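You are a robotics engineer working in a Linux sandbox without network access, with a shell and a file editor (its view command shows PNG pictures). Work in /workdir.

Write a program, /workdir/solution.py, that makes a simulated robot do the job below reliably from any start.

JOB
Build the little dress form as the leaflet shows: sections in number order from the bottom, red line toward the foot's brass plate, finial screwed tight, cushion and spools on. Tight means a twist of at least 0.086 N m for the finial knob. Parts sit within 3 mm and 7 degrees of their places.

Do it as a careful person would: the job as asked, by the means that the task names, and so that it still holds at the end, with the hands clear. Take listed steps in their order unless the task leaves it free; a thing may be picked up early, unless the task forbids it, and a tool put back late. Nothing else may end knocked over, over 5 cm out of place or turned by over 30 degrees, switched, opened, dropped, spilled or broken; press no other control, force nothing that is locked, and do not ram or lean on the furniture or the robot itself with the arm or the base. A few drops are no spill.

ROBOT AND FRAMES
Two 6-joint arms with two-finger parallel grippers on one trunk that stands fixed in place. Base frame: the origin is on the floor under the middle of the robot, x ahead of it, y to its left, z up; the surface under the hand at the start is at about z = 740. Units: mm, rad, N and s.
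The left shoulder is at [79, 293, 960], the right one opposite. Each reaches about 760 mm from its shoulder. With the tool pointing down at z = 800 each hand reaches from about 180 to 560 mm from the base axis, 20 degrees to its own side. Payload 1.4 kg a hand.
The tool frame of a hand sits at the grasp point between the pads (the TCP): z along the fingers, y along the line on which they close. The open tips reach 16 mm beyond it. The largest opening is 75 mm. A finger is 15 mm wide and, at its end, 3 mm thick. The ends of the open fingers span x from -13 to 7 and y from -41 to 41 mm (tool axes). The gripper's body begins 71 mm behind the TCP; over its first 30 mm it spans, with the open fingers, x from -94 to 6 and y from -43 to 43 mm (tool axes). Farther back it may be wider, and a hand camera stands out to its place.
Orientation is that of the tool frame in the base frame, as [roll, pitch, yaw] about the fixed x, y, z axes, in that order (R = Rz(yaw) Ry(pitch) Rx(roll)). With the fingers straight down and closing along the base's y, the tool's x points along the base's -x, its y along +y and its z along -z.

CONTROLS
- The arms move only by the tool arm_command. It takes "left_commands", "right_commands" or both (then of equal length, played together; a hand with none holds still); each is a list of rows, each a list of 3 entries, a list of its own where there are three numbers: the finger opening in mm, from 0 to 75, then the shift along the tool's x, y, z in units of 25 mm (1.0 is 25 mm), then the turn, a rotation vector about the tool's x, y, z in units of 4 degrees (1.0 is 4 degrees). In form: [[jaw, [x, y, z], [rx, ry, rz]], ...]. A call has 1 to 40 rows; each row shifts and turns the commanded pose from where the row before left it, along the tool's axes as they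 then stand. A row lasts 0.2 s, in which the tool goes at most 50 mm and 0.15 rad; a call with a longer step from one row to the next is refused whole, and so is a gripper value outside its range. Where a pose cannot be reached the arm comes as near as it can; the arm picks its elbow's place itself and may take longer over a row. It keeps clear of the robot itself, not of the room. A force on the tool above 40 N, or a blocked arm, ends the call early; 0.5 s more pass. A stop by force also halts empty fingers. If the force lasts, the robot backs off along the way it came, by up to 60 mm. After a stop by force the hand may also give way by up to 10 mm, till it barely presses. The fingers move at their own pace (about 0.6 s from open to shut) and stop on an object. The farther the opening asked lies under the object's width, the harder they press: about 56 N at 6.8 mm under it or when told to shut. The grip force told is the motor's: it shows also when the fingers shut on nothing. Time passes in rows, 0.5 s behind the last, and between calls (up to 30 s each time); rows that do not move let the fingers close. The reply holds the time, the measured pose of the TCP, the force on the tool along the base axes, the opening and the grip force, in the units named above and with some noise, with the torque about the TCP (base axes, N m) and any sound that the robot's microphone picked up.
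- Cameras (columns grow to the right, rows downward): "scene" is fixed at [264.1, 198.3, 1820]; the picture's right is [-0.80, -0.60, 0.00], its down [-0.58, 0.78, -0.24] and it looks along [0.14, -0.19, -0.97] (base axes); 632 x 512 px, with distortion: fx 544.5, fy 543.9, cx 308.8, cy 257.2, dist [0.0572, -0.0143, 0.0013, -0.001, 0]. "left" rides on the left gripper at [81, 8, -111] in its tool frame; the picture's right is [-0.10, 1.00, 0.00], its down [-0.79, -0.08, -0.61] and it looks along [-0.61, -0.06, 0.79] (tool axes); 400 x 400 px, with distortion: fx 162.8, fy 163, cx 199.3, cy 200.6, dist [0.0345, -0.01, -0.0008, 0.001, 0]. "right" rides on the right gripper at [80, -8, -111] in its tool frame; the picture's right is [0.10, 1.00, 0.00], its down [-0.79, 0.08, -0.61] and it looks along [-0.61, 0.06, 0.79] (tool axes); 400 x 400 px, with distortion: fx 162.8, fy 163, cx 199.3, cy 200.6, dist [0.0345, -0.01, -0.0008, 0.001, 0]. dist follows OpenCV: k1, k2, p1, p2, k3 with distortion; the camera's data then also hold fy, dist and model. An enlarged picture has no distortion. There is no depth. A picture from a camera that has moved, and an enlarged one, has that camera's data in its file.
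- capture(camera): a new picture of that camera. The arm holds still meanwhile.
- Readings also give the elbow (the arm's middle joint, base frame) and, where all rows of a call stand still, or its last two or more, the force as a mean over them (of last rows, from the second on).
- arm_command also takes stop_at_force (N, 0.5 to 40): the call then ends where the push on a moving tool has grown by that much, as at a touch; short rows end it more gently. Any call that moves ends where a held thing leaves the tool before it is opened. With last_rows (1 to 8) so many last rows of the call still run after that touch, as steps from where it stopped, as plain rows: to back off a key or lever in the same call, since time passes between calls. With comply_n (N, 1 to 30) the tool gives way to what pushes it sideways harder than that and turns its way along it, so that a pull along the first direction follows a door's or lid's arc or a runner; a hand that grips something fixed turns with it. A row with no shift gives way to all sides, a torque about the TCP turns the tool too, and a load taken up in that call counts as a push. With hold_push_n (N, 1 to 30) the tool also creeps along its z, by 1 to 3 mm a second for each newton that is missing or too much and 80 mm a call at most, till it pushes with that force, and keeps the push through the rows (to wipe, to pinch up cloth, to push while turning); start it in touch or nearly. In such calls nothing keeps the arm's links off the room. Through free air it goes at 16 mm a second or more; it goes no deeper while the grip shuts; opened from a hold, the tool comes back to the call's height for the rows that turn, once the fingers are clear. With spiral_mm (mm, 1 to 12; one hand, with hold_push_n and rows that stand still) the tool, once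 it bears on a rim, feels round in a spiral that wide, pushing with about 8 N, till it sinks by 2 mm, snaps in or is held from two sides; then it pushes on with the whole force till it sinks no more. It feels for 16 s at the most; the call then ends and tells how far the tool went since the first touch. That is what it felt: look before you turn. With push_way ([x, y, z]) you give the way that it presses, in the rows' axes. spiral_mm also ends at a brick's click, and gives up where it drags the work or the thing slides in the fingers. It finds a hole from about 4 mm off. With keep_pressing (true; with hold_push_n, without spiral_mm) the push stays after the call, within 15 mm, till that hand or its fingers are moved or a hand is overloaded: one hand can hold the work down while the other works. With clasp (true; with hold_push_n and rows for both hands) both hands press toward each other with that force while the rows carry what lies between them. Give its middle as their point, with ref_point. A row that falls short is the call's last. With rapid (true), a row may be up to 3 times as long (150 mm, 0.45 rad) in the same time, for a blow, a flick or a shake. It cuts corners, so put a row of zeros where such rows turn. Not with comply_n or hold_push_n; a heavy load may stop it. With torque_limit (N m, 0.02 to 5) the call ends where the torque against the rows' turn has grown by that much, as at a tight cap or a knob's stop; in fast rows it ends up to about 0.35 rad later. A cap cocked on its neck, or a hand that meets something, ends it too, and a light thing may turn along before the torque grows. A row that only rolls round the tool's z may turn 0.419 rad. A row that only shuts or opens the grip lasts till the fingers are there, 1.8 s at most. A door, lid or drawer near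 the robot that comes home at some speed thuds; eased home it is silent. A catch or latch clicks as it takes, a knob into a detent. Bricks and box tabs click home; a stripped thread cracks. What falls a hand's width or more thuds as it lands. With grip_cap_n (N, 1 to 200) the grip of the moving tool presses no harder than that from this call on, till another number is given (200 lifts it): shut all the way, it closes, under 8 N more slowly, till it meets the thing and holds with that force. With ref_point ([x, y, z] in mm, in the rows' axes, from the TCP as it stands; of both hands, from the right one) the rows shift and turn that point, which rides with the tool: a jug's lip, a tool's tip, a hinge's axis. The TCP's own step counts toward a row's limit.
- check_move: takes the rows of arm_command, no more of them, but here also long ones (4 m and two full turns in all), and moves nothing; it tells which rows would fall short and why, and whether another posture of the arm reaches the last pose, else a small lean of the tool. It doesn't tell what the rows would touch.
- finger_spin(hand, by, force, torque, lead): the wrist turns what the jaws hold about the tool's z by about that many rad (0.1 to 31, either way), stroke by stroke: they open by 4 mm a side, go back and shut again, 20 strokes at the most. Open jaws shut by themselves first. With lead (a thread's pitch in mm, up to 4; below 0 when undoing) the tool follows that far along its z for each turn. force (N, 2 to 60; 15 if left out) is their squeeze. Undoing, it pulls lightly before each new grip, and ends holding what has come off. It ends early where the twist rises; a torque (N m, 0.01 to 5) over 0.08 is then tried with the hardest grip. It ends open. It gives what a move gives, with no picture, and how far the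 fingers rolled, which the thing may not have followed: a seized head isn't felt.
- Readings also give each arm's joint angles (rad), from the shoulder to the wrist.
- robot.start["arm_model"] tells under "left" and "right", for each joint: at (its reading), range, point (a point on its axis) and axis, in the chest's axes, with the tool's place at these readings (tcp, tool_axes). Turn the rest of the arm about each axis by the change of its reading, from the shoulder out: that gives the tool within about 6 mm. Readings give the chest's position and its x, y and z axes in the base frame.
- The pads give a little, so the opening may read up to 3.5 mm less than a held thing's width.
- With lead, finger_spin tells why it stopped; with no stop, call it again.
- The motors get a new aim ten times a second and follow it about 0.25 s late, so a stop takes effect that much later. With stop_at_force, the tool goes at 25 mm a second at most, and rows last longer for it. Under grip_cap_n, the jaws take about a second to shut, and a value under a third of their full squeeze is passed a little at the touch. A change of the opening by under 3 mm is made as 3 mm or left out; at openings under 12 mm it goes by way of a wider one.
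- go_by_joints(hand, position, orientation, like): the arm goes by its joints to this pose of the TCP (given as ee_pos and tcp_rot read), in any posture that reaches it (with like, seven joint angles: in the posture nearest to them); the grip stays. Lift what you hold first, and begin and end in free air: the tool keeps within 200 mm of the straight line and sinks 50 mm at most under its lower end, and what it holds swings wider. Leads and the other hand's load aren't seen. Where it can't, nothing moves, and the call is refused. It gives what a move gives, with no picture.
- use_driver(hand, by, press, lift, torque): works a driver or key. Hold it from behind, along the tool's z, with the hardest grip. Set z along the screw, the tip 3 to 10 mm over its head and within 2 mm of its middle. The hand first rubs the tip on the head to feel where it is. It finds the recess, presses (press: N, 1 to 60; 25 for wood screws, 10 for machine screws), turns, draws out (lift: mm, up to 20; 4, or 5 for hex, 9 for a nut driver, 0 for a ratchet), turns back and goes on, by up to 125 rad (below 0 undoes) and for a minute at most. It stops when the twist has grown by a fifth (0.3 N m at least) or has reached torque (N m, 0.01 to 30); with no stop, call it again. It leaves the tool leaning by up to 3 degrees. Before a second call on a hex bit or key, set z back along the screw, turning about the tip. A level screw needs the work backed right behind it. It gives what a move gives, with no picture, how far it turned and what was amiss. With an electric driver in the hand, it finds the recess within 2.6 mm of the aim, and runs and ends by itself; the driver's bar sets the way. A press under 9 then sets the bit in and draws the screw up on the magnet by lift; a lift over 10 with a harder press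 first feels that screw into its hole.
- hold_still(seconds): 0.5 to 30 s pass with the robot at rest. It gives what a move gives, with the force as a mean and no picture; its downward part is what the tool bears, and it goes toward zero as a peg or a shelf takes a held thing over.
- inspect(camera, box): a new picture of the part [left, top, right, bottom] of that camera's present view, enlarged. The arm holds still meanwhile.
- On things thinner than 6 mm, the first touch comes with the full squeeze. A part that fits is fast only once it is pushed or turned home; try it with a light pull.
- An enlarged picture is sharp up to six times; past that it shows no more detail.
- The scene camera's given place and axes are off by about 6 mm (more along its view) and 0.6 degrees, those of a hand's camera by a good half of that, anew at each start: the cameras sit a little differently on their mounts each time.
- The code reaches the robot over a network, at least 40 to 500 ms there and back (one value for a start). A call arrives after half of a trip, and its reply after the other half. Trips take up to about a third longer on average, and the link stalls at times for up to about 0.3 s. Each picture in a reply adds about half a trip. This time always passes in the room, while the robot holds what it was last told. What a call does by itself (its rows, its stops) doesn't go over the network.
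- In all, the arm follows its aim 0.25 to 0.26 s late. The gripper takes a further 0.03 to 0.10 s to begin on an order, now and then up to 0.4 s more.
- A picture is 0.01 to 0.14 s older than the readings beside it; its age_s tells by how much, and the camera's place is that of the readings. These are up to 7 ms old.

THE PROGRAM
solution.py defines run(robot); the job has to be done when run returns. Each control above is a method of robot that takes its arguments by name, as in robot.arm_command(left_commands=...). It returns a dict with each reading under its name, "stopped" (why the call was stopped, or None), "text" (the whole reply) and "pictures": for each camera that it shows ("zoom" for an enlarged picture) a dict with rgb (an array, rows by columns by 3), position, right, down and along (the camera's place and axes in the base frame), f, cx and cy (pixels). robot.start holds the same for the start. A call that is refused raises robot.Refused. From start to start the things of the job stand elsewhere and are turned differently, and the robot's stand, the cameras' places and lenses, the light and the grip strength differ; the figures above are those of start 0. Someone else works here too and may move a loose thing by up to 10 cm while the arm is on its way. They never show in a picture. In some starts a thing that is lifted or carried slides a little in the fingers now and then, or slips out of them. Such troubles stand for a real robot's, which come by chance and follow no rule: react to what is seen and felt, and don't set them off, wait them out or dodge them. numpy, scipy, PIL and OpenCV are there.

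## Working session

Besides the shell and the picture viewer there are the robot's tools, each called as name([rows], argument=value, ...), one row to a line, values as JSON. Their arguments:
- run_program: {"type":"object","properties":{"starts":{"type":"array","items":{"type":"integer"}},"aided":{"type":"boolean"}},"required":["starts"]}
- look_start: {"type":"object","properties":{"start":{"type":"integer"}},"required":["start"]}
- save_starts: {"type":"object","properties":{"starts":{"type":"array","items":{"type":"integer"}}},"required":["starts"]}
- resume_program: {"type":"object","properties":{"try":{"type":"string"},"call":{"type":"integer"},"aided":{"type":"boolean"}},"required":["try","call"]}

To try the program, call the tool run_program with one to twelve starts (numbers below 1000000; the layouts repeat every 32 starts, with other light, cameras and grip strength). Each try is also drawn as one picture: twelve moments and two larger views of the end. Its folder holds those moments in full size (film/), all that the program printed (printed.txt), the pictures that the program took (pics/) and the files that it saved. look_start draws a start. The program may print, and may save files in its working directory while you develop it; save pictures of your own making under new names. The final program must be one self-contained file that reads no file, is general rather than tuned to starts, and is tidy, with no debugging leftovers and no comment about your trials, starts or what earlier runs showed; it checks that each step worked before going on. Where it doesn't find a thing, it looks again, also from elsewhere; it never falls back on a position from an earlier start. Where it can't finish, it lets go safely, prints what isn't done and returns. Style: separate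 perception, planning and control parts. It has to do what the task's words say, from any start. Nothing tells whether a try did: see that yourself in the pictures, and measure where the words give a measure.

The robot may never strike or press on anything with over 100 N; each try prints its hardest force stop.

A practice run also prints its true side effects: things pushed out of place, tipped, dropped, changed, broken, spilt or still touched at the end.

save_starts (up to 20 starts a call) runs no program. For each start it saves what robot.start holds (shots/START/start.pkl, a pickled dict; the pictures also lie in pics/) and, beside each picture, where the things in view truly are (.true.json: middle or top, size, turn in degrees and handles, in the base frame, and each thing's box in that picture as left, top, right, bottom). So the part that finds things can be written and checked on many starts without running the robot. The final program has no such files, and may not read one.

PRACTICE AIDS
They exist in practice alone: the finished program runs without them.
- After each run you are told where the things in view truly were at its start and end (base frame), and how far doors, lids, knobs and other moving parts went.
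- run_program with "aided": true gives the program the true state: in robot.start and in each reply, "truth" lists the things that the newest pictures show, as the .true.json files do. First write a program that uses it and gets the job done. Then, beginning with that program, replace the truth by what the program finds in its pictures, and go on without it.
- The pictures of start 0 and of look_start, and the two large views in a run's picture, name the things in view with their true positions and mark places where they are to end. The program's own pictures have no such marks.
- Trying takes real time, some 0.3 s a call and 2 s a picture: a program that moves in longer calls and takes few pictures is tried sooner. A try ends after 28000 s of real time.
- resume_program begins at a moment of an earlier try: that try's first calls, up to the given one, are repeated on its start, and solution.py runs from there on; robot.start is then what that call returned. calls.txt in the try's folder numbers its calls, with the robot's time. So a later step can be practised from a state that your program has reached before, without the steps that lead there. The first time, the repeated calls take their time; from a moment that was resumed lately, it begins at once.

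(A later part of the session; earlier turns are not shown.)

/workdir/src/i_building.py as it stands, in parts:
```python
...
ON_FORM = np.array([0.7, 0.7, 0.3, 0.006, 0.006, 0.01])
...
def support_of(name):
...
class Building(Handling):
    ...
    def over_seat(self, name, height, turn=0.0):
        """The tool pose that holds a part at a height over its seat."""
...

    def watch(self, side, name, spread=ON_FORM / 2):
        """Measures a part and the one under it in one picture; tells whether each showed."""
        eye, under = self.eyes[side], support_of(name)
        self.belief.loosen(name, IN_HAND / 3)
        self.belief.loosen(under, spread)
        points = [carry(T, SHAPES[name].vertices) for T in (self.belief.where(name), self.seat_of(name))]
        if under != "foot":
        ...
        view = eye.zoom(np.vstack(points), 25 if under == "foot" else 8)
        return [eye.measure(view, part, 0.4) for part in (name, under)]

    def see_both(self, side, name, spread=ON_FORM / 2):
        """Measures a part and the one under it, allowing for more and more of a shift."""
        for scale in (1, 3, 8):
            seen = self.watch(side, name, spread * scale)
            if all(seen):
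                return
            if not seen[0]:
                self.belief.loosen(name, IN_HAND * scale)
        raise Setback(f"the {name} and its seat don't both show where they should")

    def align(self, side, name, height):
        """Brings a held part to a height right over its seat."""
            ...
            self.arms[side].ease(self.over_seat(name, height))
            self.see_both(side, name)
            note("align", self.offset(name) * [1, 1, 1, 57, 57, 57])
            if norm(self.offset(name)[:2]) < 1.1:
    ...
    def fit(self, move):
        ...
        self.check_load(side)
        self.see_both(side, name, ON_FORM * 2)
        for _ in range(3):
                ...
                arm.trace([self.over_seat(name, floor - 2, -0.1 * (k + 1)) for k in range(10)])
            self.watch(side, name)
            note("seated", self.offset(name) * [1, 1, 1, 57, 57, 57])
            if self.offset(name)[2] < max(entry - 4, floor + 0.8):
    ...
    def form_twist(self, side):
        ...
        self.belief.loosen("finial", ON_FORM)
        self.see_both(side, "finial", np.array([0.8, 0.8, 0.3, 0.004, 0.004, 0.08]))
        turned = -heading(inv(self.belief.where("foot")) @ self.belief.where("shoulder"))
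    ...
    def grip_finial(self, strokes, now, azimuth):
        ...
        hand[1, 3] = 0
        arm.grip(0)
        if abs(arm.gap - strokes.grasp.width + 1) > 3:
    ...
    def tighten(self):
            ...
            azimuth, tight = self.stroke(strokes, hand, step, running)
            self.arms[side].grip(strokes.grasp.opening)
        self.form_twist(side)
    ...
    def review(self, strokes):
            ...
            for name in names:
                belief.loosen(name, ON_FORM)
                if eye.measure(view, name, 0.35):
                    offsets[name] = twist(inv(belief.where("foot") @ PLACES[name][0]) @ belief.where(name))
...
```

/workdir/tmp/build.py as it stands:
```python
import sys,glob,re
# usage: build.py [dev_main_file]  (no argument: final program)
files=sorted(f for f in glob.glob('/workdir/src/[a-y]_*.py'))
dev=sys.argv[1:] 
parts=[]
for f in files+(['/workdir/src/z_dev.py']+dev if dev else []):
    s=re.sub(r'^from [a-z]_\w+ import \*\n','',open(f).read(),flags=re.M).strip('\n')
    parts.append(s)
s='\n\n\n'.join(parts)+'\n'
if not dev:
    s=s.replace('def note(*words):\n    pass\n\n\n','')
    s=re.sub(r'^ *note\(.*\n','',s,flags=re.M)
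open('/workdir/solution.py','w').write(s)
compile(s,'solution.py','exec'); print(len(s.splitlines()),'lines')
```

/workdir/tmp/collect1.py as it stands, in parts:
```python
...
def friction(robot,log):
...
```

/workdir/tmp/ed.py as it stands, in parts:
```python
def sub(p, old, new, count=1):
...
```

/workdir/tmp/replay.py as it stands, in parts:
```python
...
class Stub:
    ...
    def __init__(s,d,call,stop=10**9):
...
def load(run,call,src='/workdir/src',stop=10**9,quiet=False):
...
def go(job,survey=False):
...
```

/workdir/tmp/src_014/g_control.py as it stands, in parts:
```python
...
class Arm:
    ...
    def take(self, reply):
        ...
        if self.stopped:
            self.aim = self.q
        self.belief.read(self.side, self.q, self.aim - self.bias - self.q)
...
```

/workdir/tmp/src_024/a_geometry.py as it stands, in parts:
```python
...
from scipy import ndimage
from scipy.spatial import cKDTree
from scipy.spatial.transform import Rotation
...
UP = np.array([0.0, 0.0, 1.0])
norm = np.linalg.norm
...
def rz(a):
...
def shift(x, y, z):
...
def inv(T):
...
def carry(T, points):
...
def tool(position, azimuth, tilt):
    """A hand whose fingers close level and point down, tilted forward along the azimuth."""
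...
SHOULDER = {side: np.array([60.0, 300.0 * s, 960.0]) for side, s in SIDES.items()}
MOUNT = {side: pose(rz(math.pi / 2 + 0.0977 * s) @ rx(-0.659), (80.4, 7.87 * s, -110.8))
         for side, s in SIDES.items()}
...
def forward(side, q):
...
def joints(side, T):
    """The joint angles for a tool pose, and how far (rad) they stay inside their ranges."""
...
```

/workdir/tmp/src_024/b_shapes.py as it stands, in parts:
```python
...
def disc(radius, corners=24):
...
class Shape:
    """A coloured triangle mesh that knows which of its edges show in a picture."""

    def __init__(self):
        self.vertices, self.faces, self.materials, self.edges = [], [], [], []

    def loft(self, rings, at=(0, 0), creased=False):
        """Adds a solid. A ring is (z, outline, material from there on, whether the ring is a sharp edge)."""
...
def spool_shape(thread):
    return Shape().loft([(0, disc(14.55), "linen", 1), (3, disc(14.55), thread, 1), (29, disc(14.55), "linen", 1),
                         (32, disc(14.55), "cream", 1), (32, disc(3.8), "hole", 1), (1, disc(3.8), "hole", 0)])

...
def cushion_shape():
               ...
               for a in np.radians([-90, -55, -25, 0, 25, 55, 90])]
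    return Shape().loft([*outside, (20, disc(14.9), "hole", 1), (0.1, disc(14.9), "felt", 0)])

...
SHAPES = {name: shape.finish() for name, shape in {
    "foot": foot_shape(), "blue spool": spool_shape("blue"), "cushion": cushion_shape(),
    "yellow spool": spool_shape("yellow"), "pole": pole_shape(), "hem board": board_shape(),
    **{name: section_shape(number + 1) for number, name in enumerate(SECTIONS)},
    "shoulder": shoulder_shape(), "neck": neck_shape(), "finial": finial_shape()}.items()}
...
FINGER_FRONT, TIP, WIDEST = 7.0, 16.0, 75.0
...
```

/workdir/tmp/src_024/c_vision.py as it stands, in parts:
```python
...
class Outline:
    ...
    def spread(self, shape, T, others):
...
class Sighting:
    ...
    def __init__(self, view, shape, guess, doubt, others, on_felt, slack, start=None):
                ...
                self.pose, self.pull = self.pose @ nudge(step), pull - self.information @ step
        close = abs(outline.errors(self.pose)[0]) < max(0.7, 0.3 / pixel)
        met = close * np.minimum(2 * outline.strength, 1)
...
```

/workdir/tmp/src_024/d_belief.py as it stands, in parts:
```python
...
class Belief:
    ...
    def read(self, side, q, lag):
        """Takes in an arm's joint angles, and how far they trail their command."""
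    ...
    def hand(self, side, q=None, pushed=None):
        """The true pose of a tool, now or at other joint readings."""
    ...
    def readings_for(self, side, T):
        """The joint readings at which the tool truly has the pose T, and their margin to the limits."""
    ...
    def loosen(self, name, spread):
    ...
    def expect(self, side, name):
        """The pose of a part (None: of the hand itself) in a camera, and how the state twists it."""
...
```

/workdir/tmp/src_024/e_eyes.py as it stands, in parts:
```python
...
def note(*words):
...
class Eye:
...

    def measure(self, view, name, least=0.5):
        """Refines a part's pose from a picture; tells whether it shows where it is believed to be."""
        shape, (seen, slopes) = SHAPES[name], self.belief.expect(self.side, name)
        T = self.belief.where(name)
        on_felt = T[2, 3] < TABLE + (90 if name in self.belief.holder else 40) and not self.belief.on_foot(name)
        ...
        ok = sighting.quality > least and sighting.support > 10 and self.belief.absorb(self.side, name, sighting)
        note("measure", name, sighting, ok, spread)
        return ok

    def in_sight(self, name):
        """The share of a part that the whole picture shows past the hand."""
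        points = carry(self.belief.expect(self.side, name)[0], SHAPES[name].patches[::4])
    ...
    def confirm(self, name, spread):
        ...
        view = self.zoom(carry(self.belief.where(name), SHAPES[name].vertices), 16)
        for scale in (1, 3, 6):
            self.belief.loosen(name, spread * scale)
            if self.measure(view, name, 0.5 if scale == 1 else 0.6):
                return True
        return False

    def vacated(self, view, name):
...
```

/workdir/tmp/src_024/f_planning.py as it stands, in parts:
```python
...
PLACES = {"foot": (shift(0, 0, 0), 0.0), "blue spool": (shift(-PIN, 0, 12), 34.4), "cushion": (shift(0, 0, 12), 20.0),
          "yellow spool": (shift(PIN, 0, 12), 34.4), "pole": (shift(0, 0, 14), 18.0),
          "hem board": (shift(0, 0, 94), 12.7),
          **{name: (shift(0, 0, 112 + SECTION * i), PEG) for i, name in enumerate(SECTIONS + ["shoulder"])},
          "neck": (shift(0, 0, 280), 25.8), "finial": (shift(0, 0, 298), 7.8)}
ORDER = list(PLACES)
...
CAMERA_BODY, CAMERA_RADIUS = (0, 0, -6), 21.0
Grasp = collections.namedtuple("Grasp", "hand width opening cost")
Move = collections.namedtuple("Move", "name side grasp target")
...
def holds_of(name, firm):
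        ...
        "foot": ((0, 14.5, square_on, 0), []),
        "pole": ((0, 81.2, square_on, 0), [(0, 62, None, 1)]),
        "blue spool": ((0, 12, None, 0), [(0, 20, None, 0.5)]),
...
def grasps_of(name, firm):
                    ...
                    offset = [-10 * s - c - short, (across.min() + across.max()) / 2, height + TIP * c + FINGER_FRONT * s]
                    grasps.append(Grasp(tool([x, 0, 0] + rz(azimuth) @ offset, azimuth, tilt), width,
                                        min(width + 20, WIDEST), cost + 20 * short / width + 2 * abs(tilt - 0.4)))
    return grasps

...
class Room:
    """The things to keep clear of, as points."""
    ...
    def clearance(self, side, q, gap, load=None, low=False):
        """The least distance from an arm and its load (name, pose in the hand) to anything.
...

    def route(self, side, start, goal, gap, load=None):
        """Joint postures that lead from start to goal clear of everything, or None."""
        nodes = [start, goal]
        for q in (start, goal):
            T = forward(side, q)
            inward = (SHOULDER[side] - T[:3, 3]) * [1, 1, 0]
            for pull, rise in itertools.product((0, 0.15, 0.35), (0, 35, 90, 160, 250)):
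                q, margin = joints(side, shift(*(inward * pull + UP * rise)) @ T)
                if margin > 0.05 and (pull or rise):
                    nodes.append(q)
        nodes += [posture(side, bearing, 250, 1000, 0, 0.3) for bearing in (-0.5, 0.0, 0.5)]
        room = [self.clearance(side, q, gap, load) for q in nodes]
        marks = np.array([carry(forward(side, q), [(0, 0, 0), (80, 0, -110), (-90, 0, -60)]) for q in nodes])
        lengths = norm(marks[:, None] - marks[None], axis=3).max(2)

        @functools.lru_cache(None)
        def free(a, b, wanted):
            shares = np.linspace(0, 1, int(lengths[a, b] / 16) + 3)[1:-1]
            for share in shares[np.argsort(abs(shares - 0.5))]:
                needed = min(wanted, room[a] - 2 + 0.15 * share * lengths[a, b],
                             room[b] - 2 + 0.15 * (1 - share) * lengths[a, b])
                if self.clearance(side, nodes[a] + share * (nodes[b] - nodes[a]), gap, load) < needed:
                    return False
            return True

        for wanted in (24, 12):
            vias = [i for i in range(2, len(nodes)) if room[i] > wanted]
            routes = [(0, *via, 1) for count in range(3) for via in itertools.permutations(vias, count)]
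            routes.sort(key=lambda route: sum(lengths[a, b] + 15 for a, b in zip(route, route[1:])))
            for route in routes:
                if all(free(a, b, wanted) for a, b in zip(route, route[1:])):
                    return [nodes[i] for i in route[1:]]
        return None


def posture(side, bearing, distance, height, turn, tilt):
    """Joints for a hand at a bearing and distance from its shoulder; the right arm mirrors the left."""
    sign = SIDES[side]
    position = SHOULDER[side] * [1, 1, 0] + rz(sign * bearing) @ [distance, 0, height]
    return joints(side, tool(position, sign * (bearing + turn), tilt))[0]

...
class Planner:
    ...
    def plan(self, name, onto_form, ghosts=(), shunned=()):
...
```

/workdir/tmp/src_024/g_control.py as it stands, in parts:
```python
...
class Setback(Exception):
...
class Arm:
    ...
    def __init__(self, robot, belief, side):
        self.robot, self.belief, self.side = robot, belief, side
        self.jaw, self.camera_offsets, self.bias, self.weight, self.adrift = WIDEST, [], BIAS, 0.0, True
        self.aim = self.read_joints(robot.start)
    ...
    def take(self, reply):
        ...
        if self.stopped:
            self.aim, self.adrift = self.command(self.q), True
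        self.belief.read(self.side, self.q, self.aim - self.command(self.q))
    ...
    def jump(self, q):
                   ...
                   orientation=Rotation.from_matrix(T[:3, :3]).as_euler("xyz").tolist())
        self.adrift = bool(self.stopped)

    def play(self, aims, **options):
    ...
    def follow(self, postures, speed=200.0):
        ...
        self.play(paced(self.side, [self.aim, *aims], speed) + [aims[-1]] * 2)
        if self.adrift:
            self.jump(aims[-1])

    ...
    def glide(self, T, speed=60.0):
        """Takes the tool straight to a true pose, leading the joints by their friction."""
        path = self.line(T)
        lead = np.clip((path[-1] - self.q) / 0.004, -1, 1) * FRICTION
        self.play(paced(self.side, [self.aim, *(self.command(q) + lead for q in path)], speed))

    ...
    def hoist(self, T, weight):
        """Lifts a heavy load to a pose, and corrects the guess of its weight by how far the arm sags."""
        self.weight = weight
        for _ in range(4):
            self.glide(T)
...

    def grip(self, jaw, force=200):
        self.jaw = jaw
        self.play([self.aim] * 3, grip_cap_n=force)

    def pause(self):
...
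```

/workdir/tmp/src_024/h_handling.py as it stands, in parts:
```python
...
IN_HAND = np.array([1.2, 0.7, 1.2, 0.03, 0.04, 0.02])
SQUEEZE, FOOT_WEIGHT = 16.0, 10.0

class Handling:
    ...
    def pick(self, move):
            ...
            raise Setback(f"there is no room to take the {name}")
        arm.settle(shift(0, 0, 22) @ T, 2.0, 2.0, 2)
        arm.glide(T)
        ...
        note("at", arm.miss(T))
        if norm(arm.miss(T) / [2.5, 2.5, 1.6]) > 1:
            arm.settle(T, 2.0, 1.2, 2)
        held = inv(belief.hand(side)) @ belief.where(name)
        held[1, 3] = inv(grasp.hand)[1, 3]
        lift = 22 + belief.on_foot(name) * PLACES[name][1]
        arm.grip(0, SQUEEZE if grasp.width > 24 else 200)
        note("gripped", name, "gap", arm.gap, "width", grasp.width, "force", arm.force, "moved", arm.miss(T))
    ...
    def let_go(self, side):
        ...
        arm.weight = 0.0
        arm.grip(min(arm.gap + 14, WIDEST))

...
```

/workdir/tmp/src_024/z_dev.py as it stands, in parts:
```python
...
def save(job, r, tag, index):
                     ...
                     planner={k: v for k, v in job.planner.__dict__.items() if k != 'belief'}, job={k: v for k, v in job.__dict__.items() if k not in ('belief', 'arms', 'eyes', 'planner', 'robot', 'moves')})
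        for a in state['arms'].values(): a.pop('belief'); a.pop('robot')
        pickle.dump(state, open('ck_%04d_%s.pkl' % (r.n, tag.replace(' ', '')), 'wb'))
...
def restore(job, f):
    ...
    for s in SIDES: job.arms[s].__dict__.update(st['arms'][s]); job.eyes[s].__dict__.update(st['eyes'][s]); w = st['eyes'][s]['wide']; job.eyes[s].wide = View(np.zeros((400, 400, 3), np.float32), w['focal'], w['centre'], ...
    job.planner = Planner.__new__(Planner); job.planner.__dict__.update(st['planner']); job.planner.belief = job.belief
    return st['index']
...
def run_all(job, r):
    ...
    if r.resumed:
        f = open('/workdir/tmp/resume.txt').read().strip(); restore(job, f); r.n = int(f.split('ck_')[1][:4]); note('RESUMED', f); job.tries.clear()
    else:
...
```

```bash
cd /workdir
python3 - <<'E'
import sys; sys.path.insert(0,'tmp')
from ed import sub
# --- shapes
sub('b_shapes.py','''    def __init__(self):
        self.vertices, self.faces, self.materials, self.edges = [], [], [], []
''','''    def __init__(self, tolerance=0.35):
        """The real edges may lie off the model's by the tolerance."""
        self.vertices, self.faces, self.materials, self.edges, self.tolerance = [], [], [], [], tolerance
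''')
sub('b_shapes.py','''    return Shape().loft([(0, disc(14.55), "linen", 1), (3, disc(14.55), thread, 1), (29, disc(14.55), "linen", 1),
                         (32, disc(14.55), "cream", 1), (32, disc(3.8), "hole", 1), (1, disc(3.8), "hole", 0)])''',
'''    return Shape(0.55).loft([(0, disc(14.55), "linen", 1), (3, disc(14.4), thread, 1), (29, disc(14.4), "linen", 1),
                             (32, disc(14.55), "cream", 1), (32, disc(3.8), "hole", 1), (1, disc(3.8), "hole", 0)])''')
sub('b_shapes.py','return Shape().loft([*outside,','return Shape(0.9).loft([*outside,')
sub('c_vision.py','max(0.7, 0.3 / pixel)','max(0.7, shape.tolerance / pixel)')
# --- temporary loosening
sub('e_eyes.py','''    def measure(self, view, name, least=0.5):
        """Refines a part's pose from a picture; tells whether it shows where it is believed to be."""
        shape, (seen, slopes) = SHAPES[name], self.belief.expect(self.side, name)
''','''    def measure(self, view, name, least=0.5, moved=np.zeros(6)):
        """Refines the pose of a part, which may have moved by a spread; tells whether it showed within that."""
        before = self.belief.covariance.copy()
        self.belief.loosen(name, moved)
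        shape, (seen, slopes) = SHAPES[name], self.belief.expect(self.side, name)
''')
sub('e_eyes.py','''        note("measure", name, sighting, ok, spread)
        return ok
''','''        note("measure", name, sighting, ok, spread)
        if not ok:
            self.belief.covariance = before
        return ok
''')
sub('e_eyes.py','''        for scale in (1, 3, 6):
            self.belief.loosen(name, spread * scale)
            if self.measure(view, name, 0.5 if scale == 1 else 0.6):
                return True
        return False
''','''        return any(self.measure(view, name, least, spread * scale)
                   for scale, least in ((1, 0.5), (3, 0.55), (7, 0.6)))
''')
sub('i_building.py','''    def watch(self, side, name, spread=ON_FORM / 2):
        """Measures a part and the one under it in one picture; tells whether each showed."""
        eye, under = self.eyes[side], support_of(name)
        self.belief.loosen(name, IN_HAND / 3)
        self.belief.loosen(under, spread)
        points''','''    def watch(self, side, name, spread=ON_FORM / 2, both=False):
        """Measures a part and, if it shows, the one under it, which may have moved by a spread."""
        eye, under = self.eyes[side], support_of(name)
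        points''')
sub('i_building.py','''        return [eye.measure(view, part, 0.4) for part in (name, under)]

    def see_both(self, side, name, spread=ON_FORM / 2):
        """Measures a part and the one under it, allowing for more and more of a shift."""
        for scale in (1, 3, 8):
            seen = self.watch(side, name, spread * scale)
            if all(seen):
                return
            if not seen[0]:
                self.belief.loosen(name, IN_HAND * scale)
        raise Setback(f"the {name} and its seat don't both show where they should")
''','''        if not any(eye.measure(view, name, 0.4, IN_HAND * scale) for scale in (0.33, 1, 3, 7)):
            raise Setback(f"the {name} doesn't show where it should")
        if not any(eye.measure(view, under, 0.4, spread * scale) for scale in ((1, 3, 8) if both else (1,))) and both:
            raise Setback(f"the {under} doesn't show where it should")
''')
sub('i_building.py','''            self.see_both(side, name)
            note("align"''','''            self.watch(side, name)
            note("align"''')
sub('i_building.py','self.see_both(side, name, ON_FORM * 2)','self.watch(side, name, ON_FORM * 2, both=True)')
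sub('i_building.py','''        self.see_both(side, name)
        offset =''','''        self.watch(side, name)
        offset =''')
sub('i_building.py','self.see_both(side, "finial", np.array([0.8, 0.8, 0.3, 0.004, 0.004, 0.08]))','self.watch(side, "finial", np.array([0.8, 0.8, 0.3, 0.004, 0.004, 0.08]), both=True)')
sub('i_building.py','''                belief.loosen(name, ON_FORM)
                if eye.measure(view, name, 0.35):''','''                if eye.measure(view, name, 0.35, ON_FORM):''')
# --- control
sub('g_control.py','self.aim, self.adrift = self.command(self.q), True','self.aim = self.q')
sub('g_control.py','''        self.jaw, self.camera_offsets, self.bias, self.weight, self.adrift = WIDEST, [], BIAS, 0.0, True''','''        self.jaw, self.camera_offsets, self.bias, self.weight = WIDEST, [], BIAS, 0.0''')
sub('g_control.py','''        self.adrift = bool(self.stopped)
''','')
sub('g_control.py','''        if self.adrift:
            self.jump(aims[-1])''','''        self.jump(aims[-1])''')
sub('g_control.py','''        """Takes the tool straight to a true pose, leading the joints by their friction."""
        path = self.line(T)
        lead = np.clip((path[-1] - self.q) / 0.004, -1, 1) * FRICTION
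''','''        """Takes the tool straight to a true pose, leading each joint by its friction or by the lead that it has."""
        path = self.line(T)
        way = np.clip((path[-1] - self.q) / 0.004, -1, 1)
        lead = way * np.clip(np.sign(way) * (self.aim - self.command(self.q)), FRICTION, 1.7 * FRICTION)
''')
sub('g_control.py','''        self.weight = weight
        for _ in range(4):''','''        for share in (0.35, 0.7):
            self.weight = share * weight
            self.glide(self.belief.hand(self.side))
        self.weight = weight
        for _ in range(4):''')
sub('g_control.py','''    def grip(self, jaw, force=200):
        self.jaw = jaw
        self.play([self.aim] * 3, grip_cap_n=force)
''','''    def shut(self, force):
        self.jaw = 0.0
        self.play([self.aim] * 3, grip_cap_n=force)

    def open(self, jaw):
        self.jaw = min(jaw, WIDEST)
        self.pause()
''')
sub('h_handling.py','arm.grip(0, SQUEEZE if grasp.width > 24 else 200)','arm.shut(SQUEEZE if grasp.width > 24 else FULL_GRIP)')
sub('h_handling.py','SQUEEZE, FOOT_WEIGHT = 16.0, 10.0','SQUEEZE, FULL_GRIP, FOOT_WEIGHT = 16.0, 200.0, 11.5')
sub('h_handling.py','arm.grip(min(arm.gap + 14, WIDEST))','arm.open(arm.gap + 14)')
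sub('i_building.py','arm.grip(0)','arm.shut(FULL_GRIP)')
sub('i_building.py','self.arms[side].grip(strokes.grasp.opening)','self.arms[side].open(strokes.grasp.opening)',2)
sub('h_handling.py','''        if norm(arm.miss(T) / [2.5, 2.5, 1.6]) > 1:
            arm.settle(T, 2.0, 1.2, 2)
''','''        for correct in (arm.glide, arm.glide, arm.ease, arm.glide):
            if norm(arm.miss(T) / [2.5, 2.5, 1.6]) > 1:
                correct(T)
                note("again", correct.__name__, arm.miss(T))
''')
sub('h_handling.py','arm.settle(shift(0, 0, 22) @ T, 2.0, 2.0, 2)','arm.settle(shift(0, 0, 22) @ T, 2.0, 4.0, 2)')
sub('f_planning.py','"pole": ((0, 81.2, square_on, 0), [(0, 62, None, 1)])','"pole": ((0, 82.2, square_on, 1), [(0, 58, None, 0)])')
# --- route
s=open('src/f_planning.py').read()
a=s.index('    def route(self'); b=s.index('def posture(')
s=s[:a]+'''    def route(self, side, start, goal, gap, load=None):
        """Joint postures that lead from start to goal clear of everything, or None.

        The shortest way through a web of postures is checked leg by leg, and a blocked leg is taken out of the web.
        """
        random = np.random.default_rng(0)
        for wanted, strays in ((24, 0), (12, 20), (5, 40)):
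            nodes = [start, goal] + [posture(side, bearing, 250, 1000, 0, 0.3) for bearing in (-0.5, 0.0, 0.5)]
            for end in (start, goal):
                T = forward(side, end)
                inward = (SHOULDER[side] - T[:3, 3]) * [1, 1, 0]
                steps = [inward * pull + UP * rise for pull in (0, 0.15, 0.35) for rise in (0, 35, 90, 160, 250)][1:]
                steps += list(random.normal(size=(strays, 3)) * 35 + 0.08 * inward + UP * 35)
                nodes += [q for q, margin in (joints(side, shift(*step) @ T) for step in steps) if margin > 0.05]
            room = np.array([self.clearance(side, q, gap, load) for q in nodes])
            marks = np.array([carry(forward(side, q), [(0, 0, 0), (80, 0, -110), (-90, 0, -60)]) for q in nodes])
            lengths = norm(marks[:, None] - marks[None], axis=3).max(2)
            usable = (room > wanted) | (np.arange(len(nodes)) < 2)
            web = (lengths + 15) * np.outer(usable, usable)

            @functools.lru_cache(None)
            def free(a, b):
                shares = np.linspace(0, 1, int(lengths[a, b] / (6 + wanted / 2)) + 3)[1:-1]
                return all(self.clearance(side, nodes[a] + share * (nodes[b] - nodes[a]), gap, load)
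                           >= min(wanted, room[a] - 2 + 0.15 * share * lengths[a, b],
                                  room[b] - 2 + 0.15 * (1 - share) * lengths[a, b])
                           for share in shares[np.argsort(abs(shares - 0.5))])

            while (onward := dijkstra(web, indices=1, return_predecessors=True)[1])[0] >= 0:
                way = [0]
                while way[-1] != 1:
                    way.append(onward[way[-1]])
                blocked = next(((a, b) for a, b in zip(way, way[1:]) if not free(a, b)), None)
                if blocked is None:
                    return [nodes[i] for i in way[1:]]
                web[blocked], web[blocked[::-1]] = 0, 0
        return None


'''+s[b:]
open('src/f_planning.py','w').write(s)
sub('a_geometry.py','from scipy.spatial import cKDTree','from scipy.sparse.csgraph import dijkstra\nfrom scipy.spatial import cKDTree')
sub('f_planning.py','''                    grasps.append(Grasp(tool([x, 0, 0] + rz(azimuth) @ offset, azimuth, tilt), width,
                                        min(width + 20, WIDEST), cost + 20 * short / width + 2 * abs(tilt - 0.4)))
    return grasps''','''                    grasps.append(Grasp(tool([x, 0, 0] + rz(azimuth) @ offset, azimuth, tilt), width,
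                                        min(width + 20, WIDEST), cost + 20 * short / width + 2 * abs(tilt - 0.4)))
    return [grasp for grasp in grasps if carry(grasp.hand @ MOUNT["left"], CAMERA_BODY)[2] > CAMERA_RADIUS + 3]''')
# --- dev: keep the moves in checkpoints
sub('z_dev.py',"        for a in state['arms']","        state['moves'] = {n: [(m.name, m.side, tuple(m.grasp), m.target) for m in v] for n, v in job.moves.items()}\n        for a in state['arms']")
sub('z_dev.py',"    job.planner = Planner.__new__","    for n, v in st.get('moves', {}).items(): job.moves[n] = [Move(a, b, Grasp(*g), t) for a, b, g, t in v]\n    job.planner = Planner.__new__")
E
cat > tmp/d1.py <<'E'
import sys,time; sys.path.insert(0,'/workdir/tmp')
from replay import *
job,r,Z=load('024/9',310,'/workdir/tmp/src_024',stop=310,quiet=True)
import z_dev
old=z_dev.Room.route; calls=[]
def spy(self,*a): calls.append((self,a)); return old(self,*a)
z_dev.Room.route=spy
go(job)
import re
s=open('/workdir/src/f_planning.py').read(); import textwrap
from scipy.sparse.csgraph import dijkstra
g=dict(vars(z_dev),dijkstra=dijkstra); exec(textwrap.dedent(s[s.index('    def route(self'):s.index('def posture(')]),g)
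for room,a in calls:
    t=time.time(); x=g['route'](room,*a); print(None if x is None else len(x),round(time.time()-t,2), room.clearance(a[0],a[2],*a[3:]))
E
python3 tmp/d1.py; python3 tmp/build.py; python3 tmp/lint.py | tail -5
```

```text
Setback: there is no free way
DONE end
1 0.06 50.89578166974408
2 0.55 25.992838185204306
2100 lines
unused local name in finish
unused globals ['lean', 'outline', 'run', 'section_shape', 'wrap']
self attrs undefined ['items', 'values']
never used ['force', 'lean', 'outline', 'plate', 'rays', 'run', 'scatter', 'section_shape', 'share', 'wrap']
long lines [290, 842, 1014, 1085, 1125, 1149, 1270]
```

```bash
cd /workdir; cat > tmp/main_ins.py <<'E'
def shake(arm, steps):
    aims = []
    for k, (T, force, size) in enumerate(steps):
        arm.weight = -force
        aims += [arm.command(arm.belief.readings_for(arm.side, T)[0]) + size * (-1) ** k * SWING] * 2
    arm.weight = 0.0
    arm.play(aims)
def variant(job, side, name, v, first):
    arm = job.arms[side]; c = PLACES[name][1] - 1.5
    def at(h, r=0, a=0): return shift(r * math.cos(a), r * math.sin(a), 0) @ job.over_seat(name, c + h)
    ramp = lambda h, s: [(at(h), f, s) for f in (0.5, 1, 1.5, 2, 2.5, 3)] + [(at(h), 3, 0.6 * s), (at(h), 3, 0)]
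    if v in (0, 1):
        s = (1.3, 1.9)[v]
        shake(arm, [(at(h), 0, s) for h in ((5, 3, 1.5, 0, -1, -1) if first else (1, 0, -1, -1))] + ramp(-1, s))
    if v == 2:
        arm.glide(at(0.5), 25); shake(arm, ramp(-1, 1.4))
    if v == 3:
        shake(arm, [(at(h), 0, 1.5) for h in (4, 1)] + [(at(-1.5, 2.0, k * 0.9), 0.3, 1.5) for k in range(10)] + ramp(-1, 1.5))
    if v == 4:
        arm.weight = -0.5
        poses = [at(h) for h in (3, 0)] + [at(-1, r, 0.5 * k) for k, r in enumerate(np.r_[np.linspace(0.5, 2.5, 8), np.ones(10) * 2.5, np.linspace(2.5, 0, 14)])]
        path = [arm.belief.readings_for(side, T)[0] for T in poses]
        leads = np.clip(np.diff([arm.q, *path], axis=0) / 0.0007, -1, 1) * FRICTION
        arm.play([arm.command(q) + l for q, l in zip(path, leads)]); shake(arm, ramp(-1, 1.4)[2:])
def dev_main(job, r):
    job.survey()
    job.handy = set(ORDER) - {"blue spool", "pole"}
    def until_add():
        step = Job.next_step(job)
        return None if step[0].__name__ == 'add' else step
    job.next_step = until_add
    job.work()
    for name in ("blue spool", "pole"):
        for attempt in range(3):
            try:
                move = job.plan(name, True); side = move.side; arm = job.arms[side]; entry = PLACES[name][1]
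                job.begin(move); job.pick(move)
                job.hover(side, move.target @ inv(job.belief.poses[name]), entry + 26, entry + 18, entry + 12)
                job.check_load(side); job.watch(side, name, ON_FORM * 2, both=True)
                for trial in range(15):
                    v = trial % 5
                    job.align(side, name, entry + 6); before = job.offset(name)[:2]; res = []
                    for k in range(2):
                        variant(job, side, name, v, k == 0); o = job.offset(name); res.append(np.r_[o[:2], o[2] - entry, arm.force[2]])
                        if o[2] < entry - 4.5: break
                    note('TRIAL', name[-4:], v, int(o[2] < entry - 4.5), len(res), before, *res)
                    arm.glide(job.over_seat(name, entry + 8), 25)
                job.recover(); break
            except Setback as e:
                note('SETBACK', str(e)); job.attempt(job.recover)
    job.park()
E
python3 tmp/build.py tmp/main_ins.py
```

```text
2305 lines
```

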